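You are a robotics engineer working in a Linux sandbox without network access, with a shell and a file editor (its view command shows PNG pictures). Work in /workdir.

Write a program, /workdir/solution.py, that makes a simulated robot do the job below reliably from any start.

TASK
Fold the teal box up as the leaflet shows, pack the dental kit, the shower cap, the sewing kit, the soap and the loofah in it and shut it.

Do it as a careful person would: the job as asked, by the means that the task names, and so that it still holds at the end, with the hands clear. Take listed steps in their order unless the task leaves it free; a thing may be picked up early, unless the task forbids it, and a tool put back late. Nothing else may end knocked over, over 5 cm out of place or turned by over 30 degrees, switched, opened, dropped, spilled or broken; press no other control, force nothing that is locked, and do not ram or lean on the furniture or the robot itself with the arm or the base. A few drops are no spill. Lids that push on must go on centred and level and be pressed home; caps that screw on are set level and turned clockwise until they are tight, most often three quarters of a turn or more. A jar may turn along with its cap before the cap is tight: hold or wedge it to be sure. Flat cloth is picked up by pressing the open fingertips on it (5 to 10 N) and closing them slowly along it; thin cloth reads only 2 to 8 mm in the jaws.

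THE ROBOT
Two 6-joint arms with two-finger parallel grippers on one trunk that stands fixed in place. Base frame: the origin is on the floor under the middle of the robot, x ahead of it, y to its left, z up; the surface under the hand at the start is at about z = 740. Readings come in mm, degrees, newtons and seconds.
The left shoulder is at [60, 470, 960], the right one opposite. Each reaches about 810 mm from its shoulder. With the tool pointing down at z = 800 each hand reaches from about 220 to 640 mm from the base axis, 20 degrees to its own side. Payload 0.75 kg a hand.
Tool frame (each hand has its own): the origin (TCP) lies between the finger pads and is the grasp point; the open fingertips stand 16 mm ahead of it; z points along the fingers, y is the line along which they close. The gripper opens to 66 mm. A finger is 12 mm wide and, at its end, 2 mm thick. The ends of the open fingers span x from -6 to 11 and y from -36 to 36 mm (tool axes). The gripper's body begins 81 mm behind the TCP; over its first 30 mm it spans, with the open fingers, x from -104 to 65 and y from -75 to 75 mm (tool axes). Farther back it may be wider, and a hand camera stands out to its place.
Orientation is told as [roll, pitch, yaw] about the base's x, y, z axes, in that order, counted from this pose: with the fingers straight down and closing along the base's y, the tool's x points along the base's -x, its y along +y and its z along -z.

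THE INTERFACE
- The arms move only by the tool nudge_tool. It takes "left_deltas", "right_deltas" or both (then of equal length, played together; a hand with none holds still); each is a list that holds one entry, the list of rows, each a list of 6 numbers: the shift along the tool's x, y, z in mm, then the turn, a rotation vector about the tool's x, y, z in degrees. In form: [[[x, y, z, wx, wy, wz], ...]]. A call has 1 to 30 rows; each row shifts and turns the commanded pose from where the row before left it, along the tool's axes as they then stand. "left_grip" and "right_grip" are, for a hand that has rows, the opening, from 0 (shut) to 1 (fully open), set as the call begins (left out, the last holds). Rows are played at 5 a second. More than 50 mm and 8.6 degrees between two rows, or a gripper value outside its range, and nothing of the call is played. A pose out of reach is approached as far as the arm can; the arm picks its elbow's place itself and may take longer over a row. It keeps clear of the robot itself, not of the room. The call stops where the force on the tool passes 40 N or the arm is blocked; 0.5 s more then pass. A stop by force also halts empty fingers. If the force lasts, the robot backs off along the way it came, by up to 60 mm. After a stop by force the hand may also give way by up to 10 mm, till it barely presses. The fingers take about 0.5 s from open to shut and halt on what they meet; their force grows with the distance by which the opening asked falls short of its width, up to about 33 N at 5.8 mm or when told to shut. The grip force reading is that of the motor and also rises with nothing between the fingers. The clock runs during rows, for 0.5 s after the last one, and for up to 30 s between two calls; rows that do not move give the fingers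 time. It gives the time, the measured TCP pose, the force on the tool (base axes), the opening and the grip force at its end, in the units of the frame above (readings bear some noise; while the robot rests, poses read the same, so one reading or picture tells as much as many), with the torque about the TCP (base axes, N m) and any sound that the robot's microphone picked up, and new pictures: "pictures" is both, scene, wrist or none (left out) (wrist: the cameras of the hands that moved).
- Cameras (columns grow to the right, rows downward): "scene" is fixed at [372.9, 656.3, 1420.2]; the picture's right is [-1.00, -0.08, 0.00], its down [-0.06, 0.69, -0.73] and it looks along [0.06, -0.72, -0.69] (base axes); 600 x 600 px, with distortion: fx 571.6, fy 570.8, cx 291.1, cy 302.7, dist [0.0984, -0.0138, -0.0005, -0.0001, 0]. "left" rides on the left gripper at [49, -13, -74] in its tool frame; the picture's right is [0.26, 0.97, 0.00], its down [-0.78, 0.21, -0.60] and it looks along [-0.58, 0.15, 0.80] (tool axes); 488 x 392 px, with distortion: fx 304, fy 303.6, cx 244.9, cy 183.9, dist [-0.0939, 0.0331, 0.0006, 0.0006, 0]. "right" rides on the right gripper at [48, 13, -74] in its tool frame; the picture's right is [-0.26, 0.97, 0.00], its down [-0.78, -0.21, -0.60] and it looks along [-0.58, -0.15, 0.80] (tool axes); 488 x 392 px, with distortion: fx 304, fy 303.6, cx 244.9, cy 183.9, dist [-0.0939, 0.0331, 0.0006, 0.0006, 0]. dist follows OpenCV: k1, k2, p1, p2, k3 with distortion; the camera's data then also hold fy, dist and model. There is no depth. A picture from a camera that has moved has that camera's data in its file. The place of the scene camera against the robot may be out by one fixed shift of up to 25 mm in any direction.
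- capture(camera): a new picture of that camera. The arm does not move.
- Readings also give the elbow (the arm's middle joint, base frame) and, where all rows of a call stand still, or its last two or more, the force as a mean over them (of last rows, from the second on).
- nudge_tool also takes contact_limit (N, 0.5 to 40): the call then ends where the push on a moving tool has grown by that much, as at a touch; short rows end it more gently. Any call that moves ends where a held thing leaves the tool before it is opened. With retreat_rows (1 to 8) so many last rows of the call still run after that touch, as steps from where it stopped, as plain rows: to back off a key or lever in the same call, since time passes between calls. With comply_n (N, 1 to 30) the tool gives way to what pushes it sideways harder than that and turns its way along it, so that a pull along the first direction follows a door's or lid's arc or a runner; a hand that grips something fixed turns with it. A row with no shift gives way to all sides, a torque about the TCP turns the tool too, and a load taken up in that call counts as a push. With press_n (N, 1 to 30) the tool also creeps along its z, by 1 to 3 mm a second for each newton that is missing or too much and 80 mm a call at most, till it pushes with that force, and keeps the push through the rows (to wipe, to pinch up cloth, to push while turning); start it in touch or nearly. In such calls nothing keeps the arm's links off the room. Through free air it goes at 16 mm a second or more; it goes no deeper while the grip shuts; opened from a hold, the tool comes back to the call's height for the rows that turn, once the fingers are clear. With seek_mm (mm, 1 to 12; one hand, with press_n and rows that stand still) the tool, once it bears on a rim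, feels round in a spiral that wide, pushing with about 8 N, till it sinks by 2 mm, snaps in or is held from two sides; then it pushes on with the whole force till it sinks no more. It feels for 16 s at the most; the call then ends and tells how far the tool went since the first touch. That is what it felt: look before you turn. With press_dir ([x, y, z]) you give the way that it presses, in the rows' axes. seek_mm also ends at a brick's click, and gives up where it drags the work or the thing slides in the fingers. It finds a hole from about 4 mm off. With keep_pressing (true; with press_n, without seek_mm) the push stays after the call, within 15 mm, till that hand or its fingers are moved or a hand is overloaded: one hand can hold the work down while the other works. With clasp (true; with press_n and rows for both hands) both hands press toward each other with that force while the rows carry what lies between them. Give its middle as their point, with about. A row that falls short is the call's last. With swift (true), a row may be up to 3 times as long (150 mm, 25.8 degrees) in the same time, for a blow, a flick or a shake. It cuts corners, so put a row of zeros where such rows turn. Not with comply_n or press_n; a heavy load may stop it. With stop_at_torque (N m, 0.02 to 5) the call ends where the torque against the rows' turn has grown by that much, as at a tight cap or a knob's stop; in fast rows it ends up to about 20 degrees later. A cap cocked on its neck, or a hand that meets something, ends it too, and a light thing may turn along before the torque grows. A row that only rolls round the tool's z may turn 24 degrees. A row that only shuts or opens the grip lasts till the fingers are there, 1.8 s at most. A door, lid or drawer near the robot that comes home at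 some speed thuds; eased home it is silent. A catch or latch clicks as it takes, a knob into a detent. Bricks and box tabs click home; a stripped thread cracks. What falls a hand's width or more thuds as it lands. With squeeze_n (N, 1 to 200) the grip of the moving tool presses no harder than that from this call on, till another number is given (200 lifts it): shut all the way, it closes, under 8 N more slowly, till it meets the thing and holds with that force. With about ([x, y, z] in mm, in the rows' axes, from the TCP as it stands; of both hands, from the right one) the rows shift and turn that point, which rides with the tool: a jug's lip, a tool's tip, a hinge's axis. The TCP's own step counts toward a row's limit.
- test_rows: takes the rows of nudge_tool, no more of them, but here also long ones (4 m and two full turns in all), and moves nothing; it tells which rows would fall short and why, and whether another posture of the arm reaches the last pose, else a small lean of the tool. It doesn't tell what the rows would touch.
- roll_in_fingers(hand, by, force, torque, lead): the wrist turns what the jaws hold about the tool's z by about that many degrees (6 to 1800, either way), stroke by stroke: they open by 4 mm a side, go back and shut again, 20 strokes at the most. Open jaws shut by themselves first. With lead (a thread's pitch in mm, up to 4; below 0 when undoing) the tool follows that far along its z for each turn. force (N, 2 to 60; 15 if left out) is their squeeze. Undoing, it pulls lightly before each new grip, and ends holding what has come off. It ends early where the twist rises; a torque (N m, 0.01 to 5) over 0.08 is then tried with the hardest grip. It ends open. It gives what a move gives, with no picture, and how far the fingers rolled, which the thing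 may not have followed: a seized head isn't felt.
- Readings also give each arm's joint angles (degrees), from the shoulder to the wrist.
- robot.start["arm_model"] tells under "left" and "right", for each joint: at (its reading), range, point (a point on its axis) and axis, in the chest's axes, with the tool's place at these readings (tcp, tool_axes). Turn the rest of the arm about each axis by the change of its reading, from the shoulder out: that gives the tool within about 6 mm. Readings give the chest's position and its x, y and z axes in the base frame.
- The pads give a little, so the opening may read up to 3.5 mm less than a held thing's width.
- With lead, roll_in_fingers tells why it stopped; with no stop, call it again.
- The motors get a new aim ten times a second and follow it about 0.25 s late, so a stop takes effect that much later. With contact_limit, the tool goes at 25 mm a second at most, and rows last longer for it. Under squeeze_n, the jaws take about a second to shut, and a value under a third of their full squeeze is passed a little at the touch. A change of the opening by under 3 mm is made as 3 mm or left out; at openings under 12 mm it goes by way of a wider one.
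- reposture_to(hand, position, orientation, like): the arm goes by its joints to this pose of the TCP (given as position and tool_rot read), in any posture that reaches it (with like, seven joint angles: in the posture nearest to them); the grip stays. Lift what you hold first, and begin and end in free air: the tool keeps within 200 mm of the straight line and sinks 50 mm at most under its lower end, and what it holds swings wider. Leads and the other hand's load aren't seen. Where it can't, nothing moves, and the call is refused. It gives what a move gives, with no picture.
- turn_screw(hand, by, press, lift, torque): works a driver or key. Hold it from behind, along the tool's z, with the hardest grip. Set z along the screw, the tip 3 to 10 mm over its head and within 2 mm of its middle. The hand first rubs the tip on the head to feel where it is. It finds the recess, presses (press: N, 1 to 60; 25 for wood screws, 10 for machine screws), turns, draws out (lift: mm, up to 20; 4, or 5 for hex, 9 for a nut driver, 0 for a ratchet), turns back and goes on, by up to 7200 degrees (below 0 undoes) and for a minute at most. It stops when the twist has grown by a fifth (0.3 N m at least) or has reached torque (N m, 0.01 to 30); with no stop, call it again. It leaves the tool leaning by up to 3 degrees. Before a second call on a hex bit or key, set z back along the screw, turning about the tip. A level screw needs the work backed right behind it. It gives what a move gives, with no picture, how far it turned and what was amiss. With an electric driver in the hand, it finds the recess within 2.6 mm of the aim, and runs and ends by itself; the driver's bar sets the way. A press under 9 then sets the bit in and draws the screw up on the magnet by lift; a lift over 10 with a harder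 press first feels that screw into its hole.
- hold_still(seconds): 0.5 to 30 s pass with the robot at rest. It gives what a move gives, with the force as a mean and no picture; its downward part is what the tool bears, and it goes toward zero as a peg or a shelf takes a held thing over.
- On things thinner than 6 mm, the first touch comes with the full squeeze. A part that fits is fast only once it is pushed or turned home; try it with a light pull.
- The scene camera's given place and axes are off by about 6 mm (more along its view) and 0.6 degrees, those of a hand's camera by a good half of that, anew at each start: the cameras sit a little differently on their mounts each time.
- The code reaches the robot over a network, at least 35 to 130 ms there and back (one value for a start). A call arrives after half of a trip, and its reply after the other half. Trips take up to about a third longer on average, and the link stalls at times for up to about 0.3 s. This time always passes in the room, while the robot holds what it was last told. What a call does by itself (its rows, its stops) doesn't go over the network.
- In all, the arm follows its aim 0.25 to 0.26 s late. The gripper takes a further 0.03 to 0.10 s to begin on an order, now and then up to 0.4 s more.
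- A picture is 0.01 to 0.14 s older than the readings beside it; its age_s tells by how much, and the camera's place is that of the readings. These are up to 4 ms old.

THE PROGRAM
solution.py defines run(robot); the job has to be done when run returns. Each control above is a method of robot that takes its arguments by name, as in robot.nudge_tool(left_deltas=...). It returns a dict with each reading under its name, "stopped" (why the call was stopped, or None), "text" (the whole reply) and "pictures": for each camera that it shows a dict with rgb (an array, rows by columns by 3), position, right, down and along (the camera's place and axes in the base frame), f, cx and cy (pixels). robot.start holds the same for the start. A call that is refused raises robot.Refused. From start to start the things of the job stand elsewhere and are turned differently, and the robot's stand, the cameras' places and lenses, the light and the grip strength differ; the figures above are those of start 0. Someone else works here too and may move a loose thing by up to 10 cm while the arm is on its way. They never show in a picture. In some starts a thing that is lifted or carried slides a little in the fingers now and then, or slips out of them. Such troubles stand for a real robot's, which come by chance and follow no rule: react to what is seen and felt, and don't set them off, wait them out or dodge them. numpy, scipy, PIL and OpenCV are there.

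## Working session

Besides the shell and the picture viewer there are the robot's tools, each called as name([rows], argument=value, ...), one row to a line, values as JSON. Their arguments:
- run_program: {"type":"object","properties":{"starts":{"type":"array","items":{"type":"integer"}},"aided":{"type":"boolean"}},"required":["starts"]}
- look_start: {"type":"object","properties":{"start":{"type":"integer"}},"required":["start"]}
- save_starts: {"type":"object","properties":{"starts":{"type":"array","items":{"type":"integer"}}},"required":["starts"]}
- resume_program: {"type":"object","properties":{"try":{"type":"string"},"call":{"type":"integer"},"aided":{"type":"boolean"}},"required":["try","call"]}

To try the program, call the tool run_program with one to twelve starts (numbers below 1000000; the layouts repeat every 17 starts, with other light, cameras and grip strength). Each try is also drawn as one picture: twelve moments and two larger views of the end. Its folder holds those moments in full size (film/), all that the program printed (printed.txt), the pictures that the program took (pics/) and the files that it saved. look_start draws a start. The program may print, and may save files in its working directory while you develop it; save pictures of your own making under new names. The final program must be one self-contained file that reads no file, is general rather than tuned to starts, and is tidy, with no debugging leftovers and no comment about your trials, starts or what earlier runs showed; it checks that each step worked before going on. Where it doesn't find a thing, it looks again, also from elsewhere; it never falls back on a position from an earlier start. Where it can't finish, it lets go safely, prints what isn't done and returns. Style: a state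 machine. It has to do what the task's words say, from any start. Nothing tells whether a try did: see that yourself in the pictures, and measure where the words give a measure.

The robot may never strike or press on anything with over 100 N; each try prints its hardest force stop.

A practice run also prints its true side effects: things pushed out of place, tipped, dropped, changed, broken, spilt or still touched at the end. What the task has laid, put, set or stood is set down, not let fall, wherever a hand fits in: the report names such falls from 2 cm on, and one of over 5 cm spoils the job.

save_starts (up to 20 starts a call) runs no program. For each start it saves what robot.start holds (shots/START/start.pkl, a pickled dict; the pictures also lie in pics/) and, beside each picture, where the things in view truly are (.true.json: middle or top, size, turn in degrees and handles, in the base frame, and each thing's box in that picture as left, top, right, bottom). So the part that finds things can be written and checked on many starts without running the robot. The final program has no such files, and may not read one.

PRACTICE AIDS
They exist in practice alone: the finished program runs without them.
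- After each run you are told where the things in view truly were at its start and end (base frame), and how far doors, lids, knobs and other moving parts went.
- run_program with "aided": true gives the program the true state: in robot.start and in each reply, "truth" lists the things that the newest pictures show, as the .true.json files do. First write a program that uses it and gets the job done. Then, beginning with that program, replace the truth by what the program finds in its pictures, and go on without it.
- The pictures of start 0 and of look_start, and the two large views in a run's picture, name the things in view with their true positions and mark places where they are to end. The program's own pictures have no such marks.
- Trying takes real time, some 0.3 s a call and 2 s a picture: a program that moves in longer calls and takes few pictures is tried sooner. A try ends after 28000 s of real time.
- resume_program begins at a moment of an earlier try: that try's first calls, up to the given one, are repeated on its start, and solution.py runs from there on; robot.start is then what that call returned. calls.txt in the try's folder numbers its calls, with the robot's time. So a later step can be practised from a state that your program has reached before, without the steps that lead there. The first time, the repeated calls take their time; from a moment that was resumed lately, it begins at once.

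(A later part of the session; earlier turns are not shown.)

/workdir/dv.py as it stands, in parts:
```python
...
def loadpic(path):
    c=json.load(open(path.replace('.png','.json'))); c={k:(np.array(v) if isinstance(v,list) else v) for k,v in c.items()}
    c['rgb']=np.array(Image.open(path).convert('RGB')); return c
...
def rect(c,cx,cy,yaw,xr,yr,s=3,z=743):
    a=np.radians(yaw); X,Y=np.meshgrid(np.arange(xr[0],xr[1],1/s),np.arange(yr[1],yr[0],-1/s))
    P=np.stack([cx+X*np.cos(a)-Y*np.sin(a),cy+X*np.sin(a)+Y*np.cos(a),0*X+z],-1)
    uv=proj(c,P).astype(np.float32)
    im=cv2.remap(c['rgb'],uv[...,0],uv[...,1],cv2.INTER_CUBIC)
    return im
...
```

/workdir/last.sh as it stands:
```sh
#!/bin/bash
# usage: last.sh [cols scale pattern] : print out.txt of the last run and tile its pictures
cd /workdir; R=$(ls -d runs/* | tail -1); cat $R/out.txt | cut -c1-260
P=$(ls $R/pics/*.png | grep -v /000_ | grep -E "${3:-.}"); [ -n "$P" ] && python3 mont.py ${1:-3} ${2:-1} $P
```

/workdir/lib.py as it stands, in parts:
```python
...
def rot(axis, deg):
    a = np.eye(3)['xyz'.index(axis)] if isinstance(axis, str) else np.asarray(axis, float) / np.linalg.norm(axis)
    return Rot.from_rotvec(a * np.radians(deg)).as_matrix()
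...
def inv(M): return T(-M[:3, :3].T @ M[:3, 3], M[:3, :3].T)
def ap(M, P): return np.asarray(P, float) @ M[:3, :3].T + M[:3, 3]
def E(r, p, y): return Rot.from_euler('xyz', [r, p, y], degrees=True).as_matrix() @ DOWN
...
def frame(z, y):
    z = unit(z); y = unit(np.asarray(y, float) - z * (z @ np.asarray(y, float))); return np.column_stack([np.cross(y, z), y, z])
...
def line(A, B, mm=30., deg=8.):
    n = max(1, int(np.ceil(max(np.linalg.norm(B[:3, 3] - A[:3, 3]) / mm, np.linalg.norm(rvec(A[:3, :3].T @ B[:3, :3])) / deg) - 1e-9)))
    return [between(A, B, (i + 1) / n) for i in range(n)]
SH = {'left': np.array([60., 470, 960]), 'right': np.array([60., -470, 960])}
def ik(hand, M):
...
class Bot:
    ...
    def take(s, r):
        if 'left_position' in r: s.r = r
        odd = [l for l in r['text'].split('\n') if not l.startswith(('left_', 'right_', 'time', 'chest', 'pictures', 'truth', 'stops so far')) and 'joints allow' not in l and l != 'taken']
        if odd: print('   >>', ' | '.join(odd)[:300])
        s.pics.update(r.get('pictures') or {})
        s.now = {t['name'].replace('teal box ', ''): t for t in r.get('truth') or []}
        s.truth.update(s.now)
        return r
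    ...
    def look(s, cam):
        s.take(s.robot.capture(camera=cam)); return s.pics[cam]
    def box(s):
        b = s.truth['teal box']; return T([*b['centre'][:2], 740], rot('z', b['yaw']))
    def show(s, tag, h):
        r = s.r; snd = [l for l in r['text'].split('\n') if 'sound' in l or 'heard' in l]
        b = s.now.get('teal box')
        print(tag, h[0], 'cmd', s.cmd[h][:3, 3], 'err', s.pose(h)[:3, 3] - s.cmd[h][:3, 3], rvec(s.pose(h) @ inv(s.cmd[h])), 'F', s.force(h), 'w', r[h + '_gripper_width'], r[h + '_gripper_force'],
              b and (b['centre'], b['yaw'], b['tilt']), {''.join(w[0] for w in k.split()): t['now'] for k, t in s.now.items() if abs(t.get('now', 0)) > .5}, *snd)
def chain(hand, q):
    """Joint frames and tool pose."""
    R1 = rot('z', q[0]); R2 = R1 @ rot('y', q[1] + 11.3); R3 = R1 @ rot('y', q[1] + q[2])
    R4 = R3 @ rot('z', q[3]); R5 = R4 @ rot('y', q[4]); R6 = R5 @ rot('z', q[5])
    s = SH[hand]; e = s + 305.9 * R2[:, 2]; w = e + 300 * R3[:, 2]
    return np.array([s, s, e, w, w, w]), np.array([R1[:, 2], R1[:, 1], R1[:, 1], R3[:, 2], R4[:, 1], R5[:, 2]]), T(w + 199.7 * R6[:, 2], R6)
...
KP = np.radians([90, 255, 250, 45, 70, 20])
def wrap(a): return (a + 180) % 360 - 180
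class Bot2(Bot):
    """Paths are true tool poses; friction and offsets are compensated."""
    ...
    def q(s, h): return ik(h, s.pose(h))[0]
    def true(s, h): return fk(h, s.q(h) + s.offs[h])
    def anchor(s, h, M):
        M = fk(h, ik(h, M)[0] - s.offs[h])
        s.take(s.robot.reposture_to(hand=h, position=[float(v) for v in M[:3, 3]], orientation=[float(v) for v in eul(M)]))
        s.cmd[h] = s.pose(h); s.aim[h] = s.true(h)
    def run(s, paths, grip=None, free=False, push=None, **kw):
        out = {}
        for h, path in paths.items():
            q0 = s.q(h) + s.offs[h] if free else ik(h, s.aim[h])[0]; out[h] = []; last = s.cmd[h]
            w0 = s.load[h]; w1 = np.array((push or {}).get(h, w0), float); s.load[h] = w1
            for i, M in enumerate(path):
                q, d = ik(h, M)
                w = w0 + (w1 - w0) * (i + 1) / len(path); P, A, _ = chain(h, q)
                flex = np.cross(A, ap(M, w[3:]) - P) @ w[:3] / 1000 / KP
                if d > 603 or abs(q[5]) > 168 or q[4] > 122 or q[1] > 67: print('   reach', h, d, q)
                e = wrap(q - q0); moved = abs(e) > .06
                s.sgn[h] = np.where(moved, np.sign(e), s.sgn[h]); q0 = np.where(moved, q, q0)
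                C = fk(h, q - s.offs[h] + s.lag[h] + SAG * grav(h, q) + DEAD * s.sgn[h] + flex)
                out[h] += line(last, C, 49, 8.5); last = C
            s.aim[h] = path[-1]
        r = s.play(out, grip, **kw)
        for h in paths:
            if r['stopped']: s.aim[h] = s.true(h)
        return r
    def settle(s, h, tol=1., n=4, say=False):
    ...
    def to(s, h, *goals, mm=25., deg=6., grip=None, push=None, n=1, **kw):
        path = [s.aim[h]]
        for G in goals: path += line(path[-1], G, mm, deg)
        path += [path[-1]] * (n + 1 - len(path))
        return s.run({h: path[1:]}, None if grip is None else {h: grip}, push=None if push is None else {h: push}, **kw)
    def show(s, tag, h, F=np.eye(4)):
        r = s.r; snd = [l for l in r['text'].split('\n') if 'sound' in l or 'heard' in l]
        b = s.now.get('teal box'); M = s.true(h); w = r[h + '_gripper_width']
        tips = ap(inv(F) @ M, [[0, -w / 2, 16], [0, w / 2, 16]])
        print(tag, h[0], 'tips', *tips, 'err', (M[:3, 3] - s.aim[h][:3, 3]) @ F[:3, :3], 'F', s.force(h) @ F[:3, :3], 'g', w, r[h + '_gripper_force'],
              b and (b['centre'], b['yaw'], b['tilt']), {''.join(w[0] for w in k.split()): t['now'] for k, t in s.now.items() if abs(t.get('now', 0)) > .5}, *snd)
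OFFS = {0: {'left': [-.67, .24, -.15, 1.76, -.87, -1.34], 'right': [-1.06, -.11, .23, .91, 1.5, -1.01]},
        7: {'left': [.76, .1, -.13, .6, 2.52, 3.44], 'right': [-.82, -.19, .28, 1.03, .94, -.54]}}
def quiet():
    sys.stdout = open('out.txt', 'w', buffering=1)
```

View /workdir/start0/pics/000_scene.png

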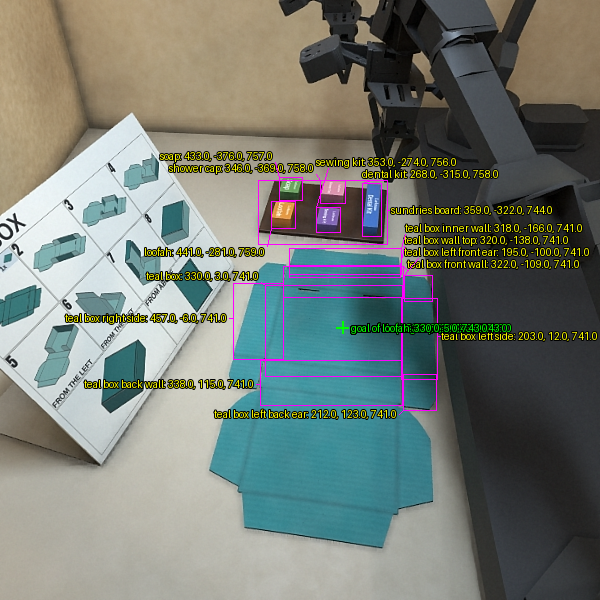

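```bash
cd /workdir && cat dv.py && cat mont.py && cat an2.py | head -60 && python3 -c "
import json
for t in json.load(open('shots/12/pics/000_scene.true.json'))[:30] if isinstance(json.load(open('shots/12/pics/000_scene.true.json')),list) else json.load(open('shots/12/pics/000_scene.true.json')).items(): print(t)
" | cut -c1-300 | head -30; ls shots/12/pics
```

```text
import json, pickle, numpy as np, cv2
from PIL import Image
def loadpic(path):
    c=json.load(open(path.replace('.png','.json'))); c={k:(np.array(v) if isinstance(v,list) else v) for k,v in c.items()}
    c['rgb']=np.array(Image.open(path).convert('RGB')); return c
def proj(c,P):
    d=np.asarray(P,float)-c['position']; z=d@c['along']; x=d@c['right']/z; y=d@c['down']/z
    k1,k2,p1,p2,k3=c.get('dist',[0]*5); r=x*x+y*y; g=1+r*(k1+r*(k2+r*k3))
    return np.stack([c['cx']+c['f']*(x*g+2*p1*x*y+p2*(r+2*x*x)), c['cy']+c.get('fy',c['f'])*(y*g+p1*(r+2*y*y)+2*p2*x*y)],-1)
def rect(c,cx,cy,yaw,xr,yr,s=3,z=743):
    a=np.radians(yaw); X,Y=np.meshgrid(np.arange(xr[0],xr[1],1/s),np.arange(yr[1],yr[0],-1/s))
    P=np.stack([cx+X*np.cos(a)-Y*np.sin(a),cy+X*np.sin(a)+Y*np.cos(a),0*X+z],-1)
    uv=proj(c,P).astype(np.float32)
    im=cv2.remap(c['rgb'],uv[...,0],uv[...,1],cv2.INTER_CUBIC)
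    return im
def grid(im,xr,yr,s,step=20):
    im=im.copy()
    for x in range(int(np.ceil(xr[0]/step))*step,xr[1],step):
        for y in range(int(np.ceil(yr[0]/step))*step,yr[1],step):
            cv2.circle(im,(int((x-xr[0])*s),int((yr[1]-y)*s)),1,(255,0,0),-1)
        cv2.putText(im,str(x),(int((x-xr[0])*s)-10,10),0,0.35,(255,0,0))
    for y in range(int(np.ceil(yr[0]/step))*step,yr[1],step):
        cv2.putText(im,str(y),(0,int((yr[1]-y)*s)+3),0,0.35,(255,0,0))
    return im
import sys
from PIL import Image, ImageDraw
def mont(files, out, cols=3, scale=1.0):
    ims=[Image.open(f).convert('RGB') for f in files]
    w=int(max(i.width for i in ims)*scale); h=int(max(i.height for i in ims)*scale)
    rows=(len(ims)+cols-1)//cols
    W=Image.new('RGB',(w*cols,h*rows))
    for k,(f,i) in enumerate(zip(files,ims)):
        i=i.resize((int(i.width*scale),int(i.height*scale)),Image.LANCZOS)
        ImageDraw.Draw(i).text((4,4),f.split('/')[-1],fill=(255,255,0))
        W.paste(i,((k%cols)*w,(k//cols)*h))
    W.save(out)
if __name__=='__main__':
    mont(sys.argv[3:], 'v/a.png', int(sys.argv[1]), float(sys.argv[2]))
from lib import *
from dv import proj
import pickle
from scipy.optimize import least_squares
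from scipy.ndimage import map_coordinates
np.set_printoptions(precision=2)
# right half of outline, counter-clockwise (inside on left)
half=[(0,-194.5),(40,-194.5),(41,-197.5),(72,-197.5),(73,-194.5),(96.5,-194.5),(98.5,-144.4),(98.5,-137.6),(101.5,-137.6),(101.5,-86.5),(104.5,-83),(104.5,-143),(141,-143),(151,-122),(151,-83),(153,-83),(153,83),(151,83),(151,122),(141,143),(104.5,143),(104.5,83),(101.5,86.5),(101.5,137.6),(98,137.6),(98,143),(105,144),(118,156),(131,172),(141,190),(141,275),(98,292),(98,301),(92,301),(80,344),(0,344)]
slot=[(38,-82.5),(38,-77.5),(74,-77.5),(74,-82.5),(38,-82.5)]
def samples(step=3):
    P=[];N=[];I=[]
    k=0
    for poly in (half,slot):
        for a,b in zip(poly[:-1],poly[1:]):
            a=np.array(a,float);b=np.array(b,float);L=np.linalg.norm(b-a);t=(b-a)/L
            if L>6:
              for s in np.arange(2.5,L-2.4,step):
                for m in (1,-1):
                    P.append([m*(a+t*s)[0],(a+t*s)[1],3]);N.append([m*t[1],-t[0],0]);I.append((k,s/L))
            k+=1
    return np.array(P),np.array(N),np.array(I)
P,N,I=samples()
def camT(c): return T(c['position'],Rot.from_matrix(np.column_stack([c['right'],c['down'],c['along']])).as_matrix())
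def setT(c,M): return dict(c,position=M[:3,3],right=M[:3,0],down=M[:3,1],along=M[:3,2])
def X(x): return T(x[:3],Rot.from_rotvec(np.radians(x[3:6])).as_matrix())
def search(c,W,Nw,rng):
    im=c['rgb'].astype(float); f=cv2.GaussianBlur(im[...,1]-im[...,0],(0,0),.6); br=im.mean(2)
    u=proj(c,W); tg=np.cross([0,0,1.],Nw); t=proj(c,W+tg*.5)-u; t/=np.linalg.norm(t,axis=1)[:,None]; n=np.c_[t[:,1],-t[:,0]]
    n*=np.sign(((proj(c,W+Nw*.5)-u)*n).sum(1))[:,None]
    s=np.arange(-rng-4,rng+4.1,.5); U=u[:,None]+s[None,:,None]*n[:,None]
    ok=(U[...,0].min(1)>1)&(U[...,0].max(1)<im.shape[1]-2)&(U[...,1].min(1)>1)&(U[...,1].max(1)<im.shape[0]-2)&((W-c['position'])@c['along']>30)
    v=map_coordinates(f,[U[...,1],U[...,0]],order=1); b=map_coordinates(br,[U[...,1],U[...,0]],order=1)
    g=v[:,:-4]-v[:,4:]; g=g[:,6:-6]; k=np.clip(g.argmax(1),1,g.shape[1]-2); r=np.arange(len(k))
    a0,a1,a2=g[r,k-1],g[r,k],g[r,k+1]; off=s[k+8]+.5*np.clip((a0-a2)/(2*(a0-2*a1+a2)-1e-9),-1,1)
    ok&=(a1>15)&(b[r,k+16]>60)&(v[r,k+2]>25)
    return ok,u+off[:,None]*n,n
def fit(c,B,pose):
    C=camT(c); x=np.zeros(6); W=ap(B,P); Nw=N@B[:3,:3].T
    cam=lambda x:setT(c,pose@X(x)@inv(pose)@C)
    for rng in (30,20,12,8,5,3,3):
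        ok,u,n=search(cam(x),W,Nw,rng)
        if ok.sum()<30: return None
        res=lambda x:np.r_[((proj(cam(x),W[ok])-u[ok])*n[ok]).sum(1),x[:3]/10,x[3:]/5]
        r=least_squares(res,x,loss='soft_l1' if rng>6 else 'cauchy',f_scale=.7); x=r.x
    cov=np.linalg.inv(r.jac.T@r.jac)
    return x,ok,u,n,cam(x),np.median(abs(r.fun)),np.sqrt(np.diag(cov))
if __name__=='__main__':
  out=[]
  for s in (0,7):
    log=pickle.load(open(f'runs/005_start{s}/log.pkl','rb'))
    for l in log:
        if l['pic'] is None: continue
        o=fit(l['pic'],l['box'],l['pose'])
        if o is None: continue
        out.append((s,l,o))
        if len(out)%3==0: print(s,l['h'][0],o[0],o[1].sum(),'%.2f'%o[5],o[6][[0,2,3]],ik(l['h'],l['pose'])[0].round())
  pickle.dump(out,open('fit2.pkl','wb'))
('time_s', 0.0)
('things', [{'name': 'teal box', 'centre': [296.0, 210.0, 741.0], 'size': [203.0, 173.0, 3.0], 'yaw': 80.0, 'tilt': 0, 'foot_top_z': [740.0, 743.0], 'box': [167, 294, 290, 434]}, {'name': 'dental kit', 'centre': [514.0, -6.0, 758.0], 'size': [150.0, 28.0, 20.0], 'yaw': 133.0, 'tilt': 0, 'foot_top_z'
000_left.json
000_left.png
000_left.true.json
000_right.json
000_right.png
000_right.true.json
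000_scene.json
000_scene.png
000_scene.true.json
```

```bash
cd /workdir && cat > top.py <<'E'
from lib import *
from dv import *
ims=[]
for s in range(17):
    c=loadpic(f'shots/{s}/pics/000_scene.png')
    xr=(-150,950); yr=(-600,750); k=.3
    im=rect(c,0,0,0,xr,yr,k,741).copy()
    P=lambda x,y:(int((x-xr[0])*k),int((yr[1]-y)*k))
    for h in SH: cv2.circle(im,P(*SH[h][:2]),4,(255,0,0),-1); cv2.circle(im,P(*SH[h][:2]),int(600*k),(255,0,0),1)
    cv2.line(im,P(165,-600),P(165,750),(255,255,0),1); cv2.line(im,P(-150,0),P(950,0),(255,255,0),1)
    cv2.putText(im,str(s),(5,15),0,.6,(255,255,255),2)
    ims.append(im)
ims.append(0*ims[0])
Image.fromarray(np.vstack([np.hstack(ims[i:i+6]) for i in (0,6,12)])).save('v/a.png')
E
python3 top.py; python3 -c "
import json
for s in range(17):
    T={}
    for c in ('scene','left','right'):
        for t in json.load(open(f'shots/{s}/pics/000_{c}.true.json'))['things']: T[t['name']]=t
    print(s,[(k[:9],t['centre'][:2],t['yaw']) for k,t in T.items() if k in('teal box','sundries board') or 'leaf' in k], [k for k in T if 'teal' not in k and k not in ('sundries board','dental kit','soap','loofah','shower cap','sewing kit')])
"
```

```text
0 [('teal box', [330.0, 3.0], -4.0), ('sundries ', [359.0, -322.0], 85.0)] []
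1 [('teal box', [349.0, 67.0], -27.0), ('sundries ', [309.0, -355.0], 158.0)] []
2 [('teal box', [274.0, 194.0], 43.0), ('sundries ', [530.0, -71.0], -25.0)] []
3 [('teal box', [317.0, 129.0], 52.0)] []
4 [('teal box', [421.0, 94.0], 26.0), ('sundries ', [501.0, -302.0], -2.0)] []
5 [('teal box', [270.0, 149.0], 43.0), ('sundries ', [542.0, -89.0], -137.0)] []
6 [('teal box', [290.0, 231.0], 44.0), ('welcome b', [571.0, 509.0], -47.0), ('sundries ', [501.0, -42.0], 142.0)] ['welcome box leaflet']
7 [('teal box', [379.0, 50.0], 11.0)] []
8 [('teal box', [287.0, 174.0], 38.0)] []
9 [('teal box', [312.0, 274.0], 55.0)] []
10 [('teal box', [301.0, 294.0], 48.0)] []
11 [('teal box', [308.0, 230.0], 29.0)] []
12 [('teal box', [296.0, 210.0], 80.0), ('welcome b', [629.0, 454.0], -48.0)] ['welcome box leaflet']
13 [('teal box', [307.0, 138.0], 56.0)] []
14 [('teal box', [302.0, 229.0], 54.0), ('welcome b', [624.0, 440.0], -29.0)] ['welcome box leaflet']
15 [('teal box', [381.0, 82.0], 17.0)] []
16 [('teal box', [304.0, 206.0], 80.0), ('sundries ', [551.0, -56.0], -68.0)] []
```

View /workdir/v/a.png

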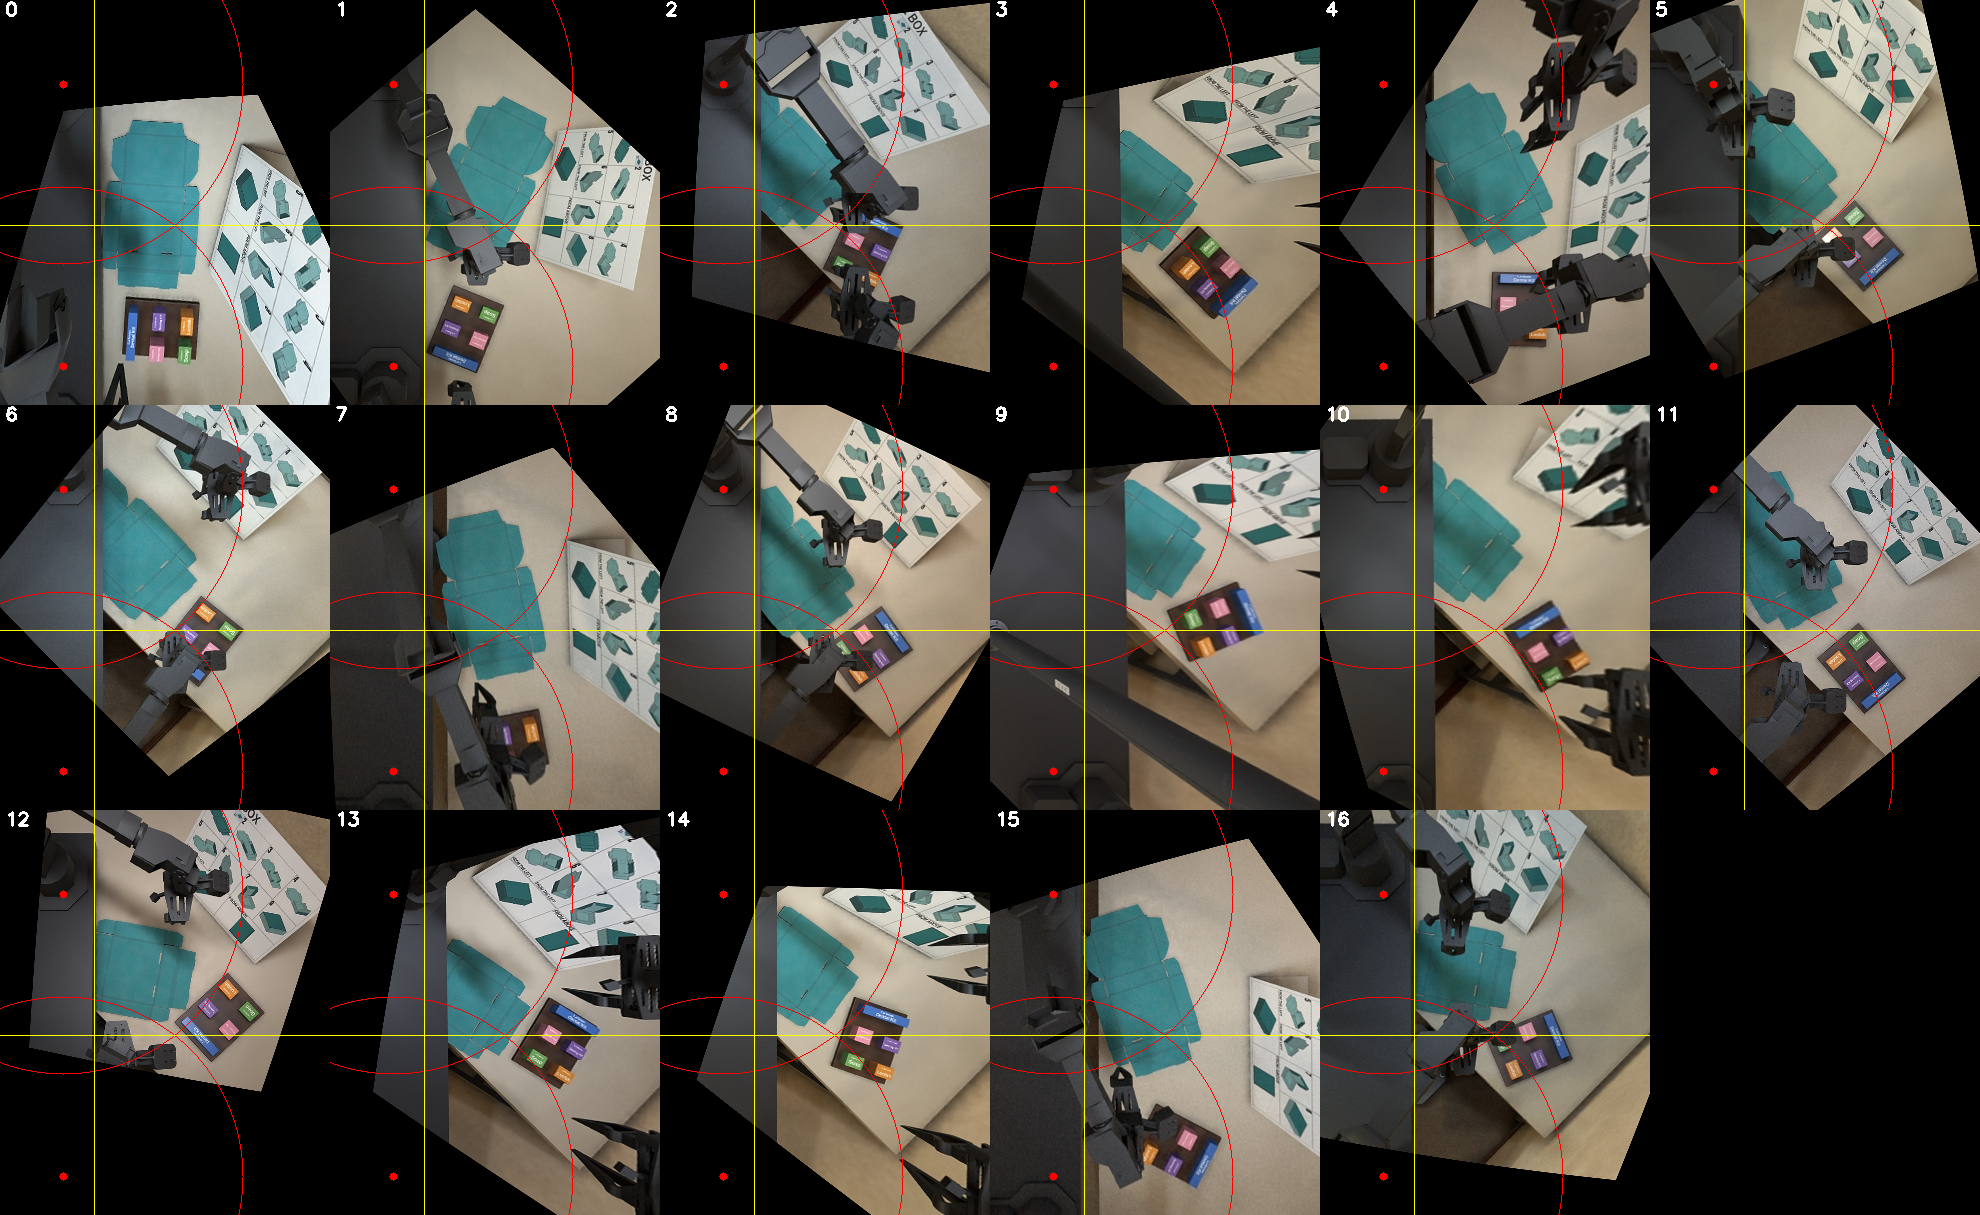

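```bash
cd /workdir && cat > solution.py <<'E'
import sys; sys.path.insert(0, '/workdir')
from lib import *
def run(robot):
    quiet()
    b = Bot2(robot, OFFS[7]); B = b.box(); h = 'right'
    b.anchor('right', T([330, -230, 950], E(0, 0, 60)))
    b.anchor('left', T([400, 200, 950], E(0, 0, -40)))
    H = B @ T([60, 30, 3], rot('z', -60) @ E(0, -15, 0)) @ T([0, 0, -16])
    b.to('left', T([0, 0, 25]) @ H, grip=0, free=True); b.settle('left')
    b.to('left', H, mm=5); b.show('hold', 'left', B)
    b.take(robot.nudge_tool(left_deltas=[[[0] * 6] * 5], press_n=18, keep_pressing=True, press_dir=[float(v) for v in H[:3, :3].T @ [0, 0, -1]], pictures='scene')); b.show('hold', 'left', B)
    B = b.box()
    F = B @ T([-101.5, 0, 0], rot('z', 180))
    def tool(u, w, phi, width=66):
        R = rot('y', phi) @ frame([0, 0, -1], [-1, 0, 0])
        return F @ T([u, 0, w], R) @ T([0, width / 2, -16])
    print(ik(h, tool(56, 0, 8)))
    b.to(h, tool(57, 40, 8), free=True, grip=1); b.settle(h); b.show('', h, F)
    b.to(h, tool(57, 10, 8), mm=5); b.to(h, tool(57, -.5, 8), mm=2); b.show('down', h, F)
    N = 8
    def arc(th, N):
        c, s = np.cos(np.radians(th)), np.sin(np.radians(th))
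        return tool(51.5 * c + 1.3 * s, 1.5 + 51.5 * s - 1.3 * c, 8), [*(F[:3, :3] @ [-N * c, 0, -N * s]), 0, -33, 16]
    M, p = arc(0, N)
    b.to(h, M, mm=2); b.show('edge', h, F)
    b.to(h, M, n=3, push=p); b.show('preload', h, F)
    for th in (2, 4, 6, 9, 12, 16, 20, 25, 30):
        M, p = arc(th, N); b.to(h, M, push=p, n=2); b.show('th%d' % th, h, F)
    b.look('right'); b.look('left'); b.look('scene')
    b.to(h, arc(30, 0)[0], push=arc(30, 0)[1], n=2); b.show('unload', h, F)
    b.to(h, tool(62, 30, 8), mm=4); b.show('off', h, F)
    b.to(h, tool(62, 30, 8), n=10); b.show('off', h, F)
E
```

```text
(no output)
```

run_program(starts=[7], aided=true)

```text
start 7: the program ran to its end; ended at 45 s after 33 calls; force stops 0; side effects: welcome is still touched; picture: runs/015_start7/film.png
truly, at the start (base frame, mm): teal box middle [379.0, 50.0, 741.0], turned 11.0 degrees; dental kit middle [334.0, -379.0, 758.0], turned 101.0 degrees; teal box inside top [379.0, 52.0, 743.0], turned 11.0 degrees; shower cap middle [424.0, -411.0, 758.0], turned 101.0 degrees; sewing kit middle [406.0, -317.0, 756.0], turned 101.0 degrees; soap middle [510.0, -395.0, 757.0], turned 101.0 degrees; loofah middle [492.0, -300.0, 759.0], turned 101.0 degrees; teal box left front ear middle [277.0, -85.0, 741.0], turned to -0.0 degrees (shut 90.0, open 0.0); teal box left side middle [255.0, 25.0, 741.0], turned to 0.0 degrees (shut 90.0, open 0.0); teal box front wall middle [402.0, -60.0, 741.0], turned to -0.0 degrees (shut 90.0, open 0.0); teal box wall top middle [407.0, -88.0, 741.0], turned to -0.0 degrees (shut 90.0, open 0.0); teal box inner wall middle [413.0, -116.0, 741.0], turned to -0.0 degrees (shut 90.0, open 0.0); teal box left back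 ear middle [233.0, 135.0, 741.0], turned to 0.0 degrees (shut 90.0, open 0.0); teal box back wall middle [357.0, 160.0, 741.0], turned to -0.0 degrees (shut 90.0, open 0.0); teal box right front ear middle [526.0, -35.0, 741.0], turned to -0.0 degrees (shut 90.0, open 0.0); teal box right side middle [504.0, 75.0, 741.0], turned to 0.0 degrees (shut 90.0, open 0.0)
truly, at the end (base frame, mm): teal box middle [383.0, 46.0, 741.0], turned 11.0 degrees; dental kit middle [334.0, -379.0, 758.0], turned 101.0 degrees; teal box inside top [383.0, 48.0, 743.0], turned 11.0 degrees; shower cap middle [424.0, -411.0, 758.0], turned 101.0 degrees; sewing kit middle [406.0, -317.0, 756.0], turned 101.0 degrees; soap middle [510.0, -395.0, 757.0], turned 101.0 degrees; loofah middle [492.0, -300.0, 759.0], turned 101.0 degrees; teal box left side middle [259.0, 21.0, 742.0], turned to 0.0 degrees (shut 90.0, open 0.0); teal box right side middle [508.0, 71.0, 742.0], turned to 0.0 degrees (shut 90.0, open 0.0); teal box back wall middle [361.0, 156.0, 741.0], turned to 0.0 degrees (shut 90.0, open 0.0); teal box right back ear middle [486.0, 181.0, 742.0], turned to 0.0 degrees (shut 90.0, open 0.0); teal box left back ear middle [237.0, 131.0, 742.0], turned to 0.0 degrees (shut 90.0, open 0.0); teal box left front ear middle [281.0, -89.0, 742.0], turned to 0.0 degrees (shut 90.0, open 0.0); teal box front wall middle [405.0, -64.0, 742.0], turned to 0.0 degrees (shut 90.0, open 0.0); teal box right front ear middle [530.0, -39.0, 742.0], turned to 0.0 degrees (shut 90.0, open 0.0); teal box wall top middle [411.0, -92.0, 742.0], turned to -0.0 degrees (shut 90.0, open 0.0)
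truly, parts that move: teal box left front ear turns from 90 (shut) to 0 (open) degrees: -0 at the start, -0 to -0 on the way, 0 at the end; teal box left side turns from 90 (shut) to 0 (open) degrees: 0 at the start, 0 to 0 on the way, 0 at the end; teal box front wall turns from 90 (shut) to 0 (open) degrees: -0 at the start, -0 to -0 on the way, 0 at the end; teal box wall top turns from 90 (shut) to 0 (open) degrees: -0 at the start, -0 to -0 on the way, -0 at the end; teal box inner wall turns from 90 (shut) to 0 (open) degrees: -0 at the start, -0 to -0 on the way, -0 at the end; teal box left back ear turns from 90 (shut) to 0 (open) degrees: 0 at the start, 0 to 0 on the way, 0 at the end; teal box back wall turns from 90 (shut) to 0 (open) degrees: -0 at the start, -0 to -0 on the way, 0 at the end; teal box right front ear turns from 90 (shut) to 0 (open) degrees: -0 at the start, -0 to -0 on the way, 0 at the end
```

```bash
cd /workdir && ./last.sh 2 1
```

```text
hold l tips [59.8 31.   5.8] [59.8 31.   5.8] err [-0.1  1.   2.8] F [-1.1  1.8  6.8] g 0.0 16.9 ([380.0, 50.0, 741.0], 11.0, 0) {}
hold l tips [62.2 27.7  5.4] [62.2 27.7  5.4] err [ 2.1 -2.1  2.4] F [-5.8  9.2 20.1] g 0.0 16.5 ([382.0, 47.0, 741.0], 11.0, 0) {}
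(array([ 70.8,  47.7,  74.4,  -8.5,  54.1, 154.6]), np.float64(516.2528533731423))
 r tips [57.6 -0.3 40.2] [-7.8 -0.2 49.1] err [ 0.5 -0.2  0. ] F [-0.3  0.2  2.1] g 66.0 0.0 ([383.0, 47.0, 741.0], 11.0, 0) {}
down r tips [55.5  0.4 13.3] [-9.9  0.3 22.4] err [-1.6  0.4 13.8] F [ 0.6 -0.7  3.2] g 66.0 0.1 ([383.0, 46.0, 741.0], 11.0, 0) {}
edge r tips [51.6 -0.1 13.8] [-13.7  -0.3  23.3] err [ 0.2 -0.2 13.8] F [5.7 7.5 2.1] g 66.0 0.1 ([383.0, 46.0, 741.0], 11.0, 0) {}
preload r tips [27.4  8.2 16.9] [-37.8   9.8  27.5] err [-23.7   9.   17.4] F [5.7 7.9 2.1] g 66.0 0.1 ([383.0, 46.0, 741.0], 11.0, 0) {}
th2 r tips [27.2  8.1 17. ] [-37.9   9.7  27.6] err [-23.8   8.9  15.7] F [-0.2 -1.7 -4.9] g 66.0 0.1 ([383.0, 46.0, 741.0], 11.0, 0) {}
th4 r tips [27.2  8.3 18.1] [-37.9   9.8  28.7] err [-23.8   9.1  15. ] F [ 0.4 -0.7 -5.3] g 66.0 0.1 ([383.0, 46.0, 741.0], 11.0, 0) {}
th6 r tips [27.3  8.4 18.9] [-37.8  10.   29.5] err [-23.6   9.2  14. ] F [ 0.2  0.6 -3.7] g 66.0 0.0 ([383.0, 46.0, 741.0], 11.0, 0) {}
th9 r tips [26.8  7.5 23.2] [-38.3   9.1  34. ] err [-23.8   8.4  15.7] F [-4.1 -5.9 -3.4] g 66.0 0.0 ([383.0, 46.0, 741.0], 11.0, 0) {}
th12 r tips [27.3  8.8 24.8] [-37.8  10.3  35.4] err [-22.9   9.5  14.5] F [-0.6 -0.5 -3.9] g 66.0 0.0 ([383.0, 46.0, 741.0], 11.0, 0) {}
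th16 r tips [26.8 10.  26.2] [-38.4  11.4  36.8] err [-22.6  10.7  12.4] F [ 0.4 -0.1 -5.3] g 66.0 0.0 ([383.0, 46.0, 741.0], 11.0, 0) {}
th20 r tips [26.6  9.5 28.8] [-38.6  10.9  39.4] err [-21.8  10.2  11.5] F [-1.3 -1.9 -4.4] g 66.0 0.0 ([383.0, 46.0, 741.0], 11.0, 0) {}
th25 r tips [25.8 11.  33.6] [-39.3  12.2  44. ] err [-21.   11.4  12.1] F [-0.3  0.4 -3.5] g 66.0 0.1 ([383.0, 46.0, 741.0], 11.0, 0) {}
th30 r tips [25.4 10.5 35.5] [-39.7  11.7  45.9] err [-19.4  10.9   9.9] F [ 0.5  0.3 -4.1] g 66.0 0.1 ([383.0, 46.0, 741.0], 11.0, 0) {}
unload r tips [43.3 -0.3 38.9] [-22.1  -0.4  48. ] err [-2.  -0.3 12.7] F [-0.9 -1.6 -4.7] g 66.0 0.1 ([383.0, 46.0, 741.0], 11.0, 0) {}
off r tips [61.4 -0.2 40.7] [-4.  -0.1 49.7] err [-0.7 -0.2 10.6] F [ -7.  -10.7  -2.7] g 66.0 0.1 ([383.0, 46.0, 741.0], 11.0, 0) {}
off r tips [61.4 -0.1 40.7] [-4.  -0.  49.7] err [-0.7 -0.1 10.6] F [ -6.2 -10.9  -3. ] g 66.0 0.0 ([383.0, 46.0, 741.0], 11.0, 0) {}
```

```bash
cd /workdir && python3 - <<'E'
s=open('solution.py').read()
s=s.replace("""    b.take(robot.nudge_tool(left_deltas=[[[0] * 6] * 5], press_n=18, keep_pressing=True, press_dir=[float(v) for v in H[:3, :3].T @ [0, 0, -1]], pictures='scene')); b.show('hold', 'left', B)
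""","""    R = H[:3, :3].T; dn = [float(v) for v in R @ [0, 0, -1]]
    b.take(robot.nudge_tool(left_deltas=[[[0] * 6] * 3 + [[float(v) for v in R @ [9, 3, 0]] + [0] * 3] * 5], press_n=8, press_dir=dn)); b.show('drag', 'left', B)
    b.take(robot.nudge_tool(left_deltas=[[[0] * 6] * 5], press_n=20, keep_pressing=True, press_dir=dn, pictures='scene')); b.show('hold', 'left', B)
""").replace("N = 8","N = 6")
open('solution.py','w').write(s)
E
```

```text
(no output)
```

run_program(starts=[7], aided=true)

```text
start 7: the program ran to its end; ended at 44 s after 32 calls; force stops 0; side effects: welcome is still touched; picture: runs/016_start7/film.png
truly, at the start (base frame, mm): teal box middle [379.0, 50.0, 741.0], turned 11.0 degrees; dental kit middle [334.0, -379.0, 758.0], turned 101.0 degrees; teal box inside top [379.0, 52.0, 743.0], turned 11.0 degrees; shower cap middle [424.0, -411.0, 758.0], turned 101.0 degrees; sewing kit middle [406.0, -317.0, 756.0], turned 101.0 degrees; soap middle [510.0, -395.0, 757.0], turned 101.0 degrees; loofah middle [492.0, -300.0, 759.0], turned 101.0 degrees; teal box left front ear middle [277.0, -85.0, 741.0], turned to -0.0 degrees (shut 90.0, open 0.0); teal box left side middle [255.0, 25.0, 741.0], turned to 0.0 degrees (shut 90.0, open 0.0); teal box front wall middle [402.0, -60.0, 741.0], turned to -0.0 degrees (shut 90.0, open 0.0); teal box wall top middle [407.0, -88.0, 741.0], turned to -0.0 degrees (shut 90.0, open 0.0); teal box inner wall middle [413.0, -116.0, 741.0], turned to -0.0 degrees (shut 90.0, open 0.0); teal box left back ear middle [233.0, 135.0, 741.0], turned to 0.0 degrees (shut 90.0, open 0.0); teal box back wall middle [357.0, 160.0, 741.0], turned to -0.0 degrees (shut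 90.0, open 0.0); teal box right front ear middle [526.0, -35.0, 741.0], turned to -0.0 degrees (shut 90.0, open 0.0); teal box right side middle [504.0, 75.0, 741.0], turned to 0.0 degrees (shut 90.0, open 0.0)
truly, at the end (base frame, mm): teal box middle [423.0, 52.0, 741.0], turned 13.0 degrees; dental kit middle [334.0, -379.0, 758.0], turned 101.0 degrees; teal box inside top [423.0, 54.0, 743.0], turned 13.0 degrees; shower cap middle [424.0, -411.0, 758.0], turned 101.0 degrees; sewing kit middle [406.0, -317.0, 756.0], turned 101.0 degrees; soap middle [510.0, -395.0, 757.0], turned 101.0 degrees; loofah middle [492.0, -300.0, 759.0], turned 101.0 degrees; teal box left side middle [299.0, 24.0, 742.0], turned to 0.2 degrees (shut 90.0, open 0.0); teal box right side middle [547.0, 81.0, 742.0], turned to 0.0 degrees (shut 90.0, open 0.0); teal box back wall middle [398.0, 162.0, 741.0], turned to 0.0 degrees (shut 90.0, open 0.0); teal box right back ear middle [522.0, 190.0, 742.0], turned to 0.0 degrees (shut 90.0, open 0.0); teal box left front ear middle [325.0, -86.0, 742.0], turned to 0.0 degrees (shut 90.0, open 0.0); teal box front wall middle [448.0, -57.0, 742.0], turned to 0.0 degrees (shut 90.0, open 0.0); teal box right front ear middle [572.0, -29.0, 742.0], turned to 0.0 degrees (shut 90.0, open 0.0); teal box wall top middle [455.0, -85.0, 742.0], turned to -0.0 degrees (shut 90.0, open 0.0); teal box lid middle [374.0, 266.0, 742.0], turned to -0.0 degrees (shut 90.0, open 0.0)
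truly, parts that move: teal box left front ear turns from 90 (shut) to 0 (open) degrees: -0 at the start, -0 to -0 on the way, 0 at the end; teal box left side turns from 90 (shut) to 0 (open) degrees: 0 at the start, 0 to 0.3 on the way, 0.2 at the end; teal box front wall turns from 90 (shut) to 0 (open) degrees: -0 at the start, -0 to -0 on the way, 0 at the end; teal box wall top turns from 90 (shut) to 0 (open) degrees: -0 at the start, -0 to -0 on the way, -0 at the end; teal box inner wall turns from 90 (shut) to 0 (open) degrees: -0 at the start, -0 to -0 on the way, -0 at the end; teal box left back ear turns from 90 (shut) to 0 (open) degrees: 0 at the start, 0 to 0 on the way, 0 at the end; teal box back wall turns from 90 (shut) to 0 (open) degrees: -0 at the start, -0 to -0 on the way, 0 at the end; teal box right front ear turns from 90 (shut) to 0 (open) degrees: -0 at the start, -0 to -0 on the way, 0 at the end
```

```bash
cd /workdir && ./last.sh 2 1
```

```text
hold l tips [58.7 31.   5.7] [58.7 31.   5.7] err [-1.3  1.   2.7] F [-3.2  5.3  8.5] g 0.0 16.9 ([379.0, 50.0, 741.0], 11.0, 0) {}
drag l tips [94.6 31.1  5.6] [94.6 31.1  5.6] err [34.8  1.3  2.5] F [-7.4  5.1  9.5] g 0.0 16.6 ([412.0, 54.0, 741.0], 12.0, 0) {}
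hold l tips [98.1 28.8  5.2] [98.1 28.8  5.2] err [38.1 -0.8  2.1] F [-8.6  7.3 21.2] g 0.0 16.6 ([416.0, 52.0, 741.0], 12.0, 0) {}
(array([ 67.3,  50.4,  69. ,  -7.9,  56.3, 149.5]), np.float64(530.8029126199916))
 r tips [56.4  0.3 40. ] [-8.9  0.3 49.4] err [-0.5  0.3  0.1] F [ 0.  -0.8  0.9] g 66.0 0.2 ([416.0, 52.0, 741.0], 12.0, 0) {}
down r tips [54.8 -0.4  2.3] [-10.5  -0.6  11.6] err [-2.2 -0.4  2.9] F [-1.1 -2.5  2. ] g 66.0 0.2 ([416.0, 52.0, 741.0], 12.0, 0) {}
edge r tips [51.  -1.2  2.8] [-14.3  -1.8  12.1] err [-0.4 -1.5  2.7] F [6.3 8.4 1.5] g 66.0 0.1 ([416.0, 52.0, 741.0], 12.0, 0) {}
preload r tips [45.8 -2.1  4.1] [-19.4  -3.   14.2] err [-5.4 -2.4  4.3] F [4.2 0.7 1.1] g 66.0 0.1 ([421.0, 52.0, 741.0], 13.0, 0) {}
th2 r tips [44.4 -0.8  4. ] [-20.8  -1.3  14.2] err [-6.8 -1.   2.5] F [ 0.1 -3.8 -4.3] g 66.0 0.0 ([423.0, 52.0, 741.0], 13.0, 0) {}
th4 r tips [30.1  8.4  6.9] [-35.    9.4  17.7] err [-20.9   8.9   3.9] F [-2.3 -3.3 -5.5] g 66.0 0.1 ([423.0, 52.0, 741.0], 13.0, 0) {}
th6 r tips [29.7  8.3  9. ] [-35.3   9.4  20. ] err [-21.1   8.9   4.3] F [-2.4 -4.4 -4.5] g 66.0 0.1 ([423.0, 52.0, 741.0], 13.0, 0) {}
th9 r tips [29.5  7.8 12.1] [-35.6   9.   23.1] err [-21.    8.4   4.7] F [-3.3 -4.8 -4.7] g 66.0 0.1 ([423.0, 52.0, 741.0], 13.0, 0) {}
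th12 r tips [29.7  8.2 13. ] [-35.4   9.4  24. ] err [-20.4   8.8   2.9] F [-3.8 -5.1 -4. ] g 66.0 0.1 ([423.0, 52.0, 741.0], 13.0, 0) {}
th16 r tips [29.6  8.4 15.1] [-35.5   9.6  26.1] err [-19.7   9.    1.5] F [-2.8 -3.6 -4. ] g 66.0 0.1 ([423.0, 52.0, 741.0], 13.0, 0) {}
th20 r tips [30.3  9.5 19.2] [-34.8  10.1  29.8] err [-18.1   9.7   2. ] F [ 1.2  0.9 -3.5] g 66.0 0.0 ([423.0, 52.0, 741.0], 13.0, 0) {}
th25 r tips [30.7  9.5 20.7] [-34.5  10.   31.1] err [-16.2   9.6  -0.8] F [-1.  -1.8 -4.7] g 66.0 0.1 ([423.0, 52.0, 741.0], 13.0, 0) {}
th30 r tips [30.3  9.1 23.7] [-34.9   9.5  34.1] err [-14.6   9.1  -1.9] F [-0.3 -0.8 -4.9] g 66.0 0.0 ([423.0, 52.0, 741.0], 13.0, 0) {}
unload r tips [42.2  1.9 26. ] [-23.1   1.8  35.3] err [-3.   1.8 -0.1] F [-0.5 -0.7 -5.2] g 66.0 0.0 ([423.0, 52.0, 741.0], 13.0, 0) {}
off r tips [61.2  0.8 29.2] [-4.1  0.6 38.8] err [-0.7  0.6 -0.6] F [ -8.  -10.5  -3.7] g 66.0 0.0 ([423.0, 52.0, 741.0], 13.0, 0) {}
off r tips [61.2  0.9 29.2] [-4.1  0.7 38.8] err [-0.7  0.7 -0.6] F [ -7.5 -11.7  -4.6] g 66.0 0.1 ([423.0, 52.0, 741.0], 13.0, 0) {}
```

```bash
cd /workdir && python3 - <<'E'
s=open('lib.py').read()
s=s.replace("""            q0 = s.q(h) + s.offs[h] if free else ik(h, s.aim[h])[0]; out[h] = []; last = s.cmd[h]
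            w0 = s.load[h]; w1 = np.array((push or {}).get(h, w0), float); s.load[h] = w1
""","""            w0 = s.load[h]; w1 = np.array((push or {}).get(h, w0), float); s.load[h] = w1
            q0 = s.q(h) + s.offs[h] if free else ik(h, s.aim[h])[0]; out[h] = []; last = s.cmd[h]
            P, A, M = chain(h, q0); q0 = q0 + np.cross(A, ap(M, w0[3:]) - P) @ w0[:3] / 1000 / KP
""").replace("""                e = wrap(q - q0); moved = abs(e) > .06
                s.sgn[h] = np.where(moved, np.sign(e), s.sgn[h]); q0 = np.where(moved, q, q0)
""","""                e = wrap(q + flex - q0); moved = abs(e) > .06
                s.sgn[h] = np.where(moved, np.sign(e), s.sgn[h]); q0 = np.where(moved, q + flex, q0)
""")
open('lib.py','w').write(s)
E
cat > solution.py <<'E'
import sys; sys.path.insert(0, '/workdir')
from lib import *
def run(robot):
    quiet()
    b = Bot2(robot, OFFS[7]); B = b.box(); h = 'right'
    b.anchor('right', T([330, -230, 950], E(0, 0, 60)))
    b.anchor('left', T([400, 200, 950], E(0, 0, -40)))
    H = B @ T([60, 30, 5.5], rot('z', -60) @ E(0, -15, 0)) @ T([0, 0, -16])
    b.to('left', T([0, 0, 25]) @ H, grip=0, free=True); b.settle('left')
    b.to('left', H, mm=5); b.show('hold', 'left', B)
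    b.to('left', H, n=3, push=[0, 0, -6, 0, 0, 16]); b.show('hold', 'left', B)
    H = T([40, 5, 0]) @ H
    b.to('left', H, mm=8); b.show('drag', 'left', B)
    b.to('left', H, n=4, push=[0, 0, -20, 0, 0, 16], pictures='scene'); b.show('hold', 'left', B)
    B = b.box()
    F = B @ T([-101.5, 0, 0], rot('z', 180))
    def tool(u, w, phi, width=66):
        R = rot('y', phi) @ frame([0, 0, -1], [-1, 0, 0])
        return F @ T([u, 0, w], R) @ T([0, width / 2, -16])
    def push(N, V, th=0):
        c, s = np.cos(np.radians(th)), np.sin(np.radians(th))
        return [*(F[:3, :3] @ [-N * c, 0, -N * s - V]), 0, -33, 16]
    b.to(h, tool(57, 40, 8), free=True, grip=1); b.settle(h); b.show('', h, F)
    b.to(h, tool(57, 10, 8), mm=5); b.to(h, tool(57, 0, 8), mm=2); b.show('down', h, F)
    b.to(h, tool(57, 0, 8), n=3, push=push(0, 4)); b.show('down', h, F)
    z0 = ap(inv(F) @ b.true(h), [0, -33, 16])[2]
    N = 6
    def arc(th):
        c, s = np.cos(np.radians(th)), np.sin(np.radians(th))
        return tool(51.5 * c + 1.3 * s, z0 + 1.5 + 51.5 * s - 1.3 * c, 8)
    b.to(h, arc(0), mm=2, push=push(3, 4)); b.show('edge', h, F)
    b.run({h: [arc(0)] * 3, 'left': [H] * 3}, push={h: push(N + 1, 4), 'left': [*(F[:3, :3] @ [4, 0, -20]), 0, 0, 16]}); b.show('preload', h, F)
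    b.to(h, arc(0), n=3, push=push(N, 0)); b.show('preload', h, F)
    for th in (2, 4, 6, 9, 12, 16, 20, 25, 30):
        b.to(h, arc(th), push=push(N, 0, th), n=2); b.show('th%d' % th, h, F)
    b.look('right'); b.look('left'); b.look('scene')
    b.to(h, arc(30), push=push(0, 0), n=2); b.show('unload', h, F)
    b.to(h, tool(62, 30, 8), mm=4); b.show('off', h, F)
    b.to(h, tool(62, 30, 8), n=10); b.show('off', h, F)
E
```

```text
(no output)
```

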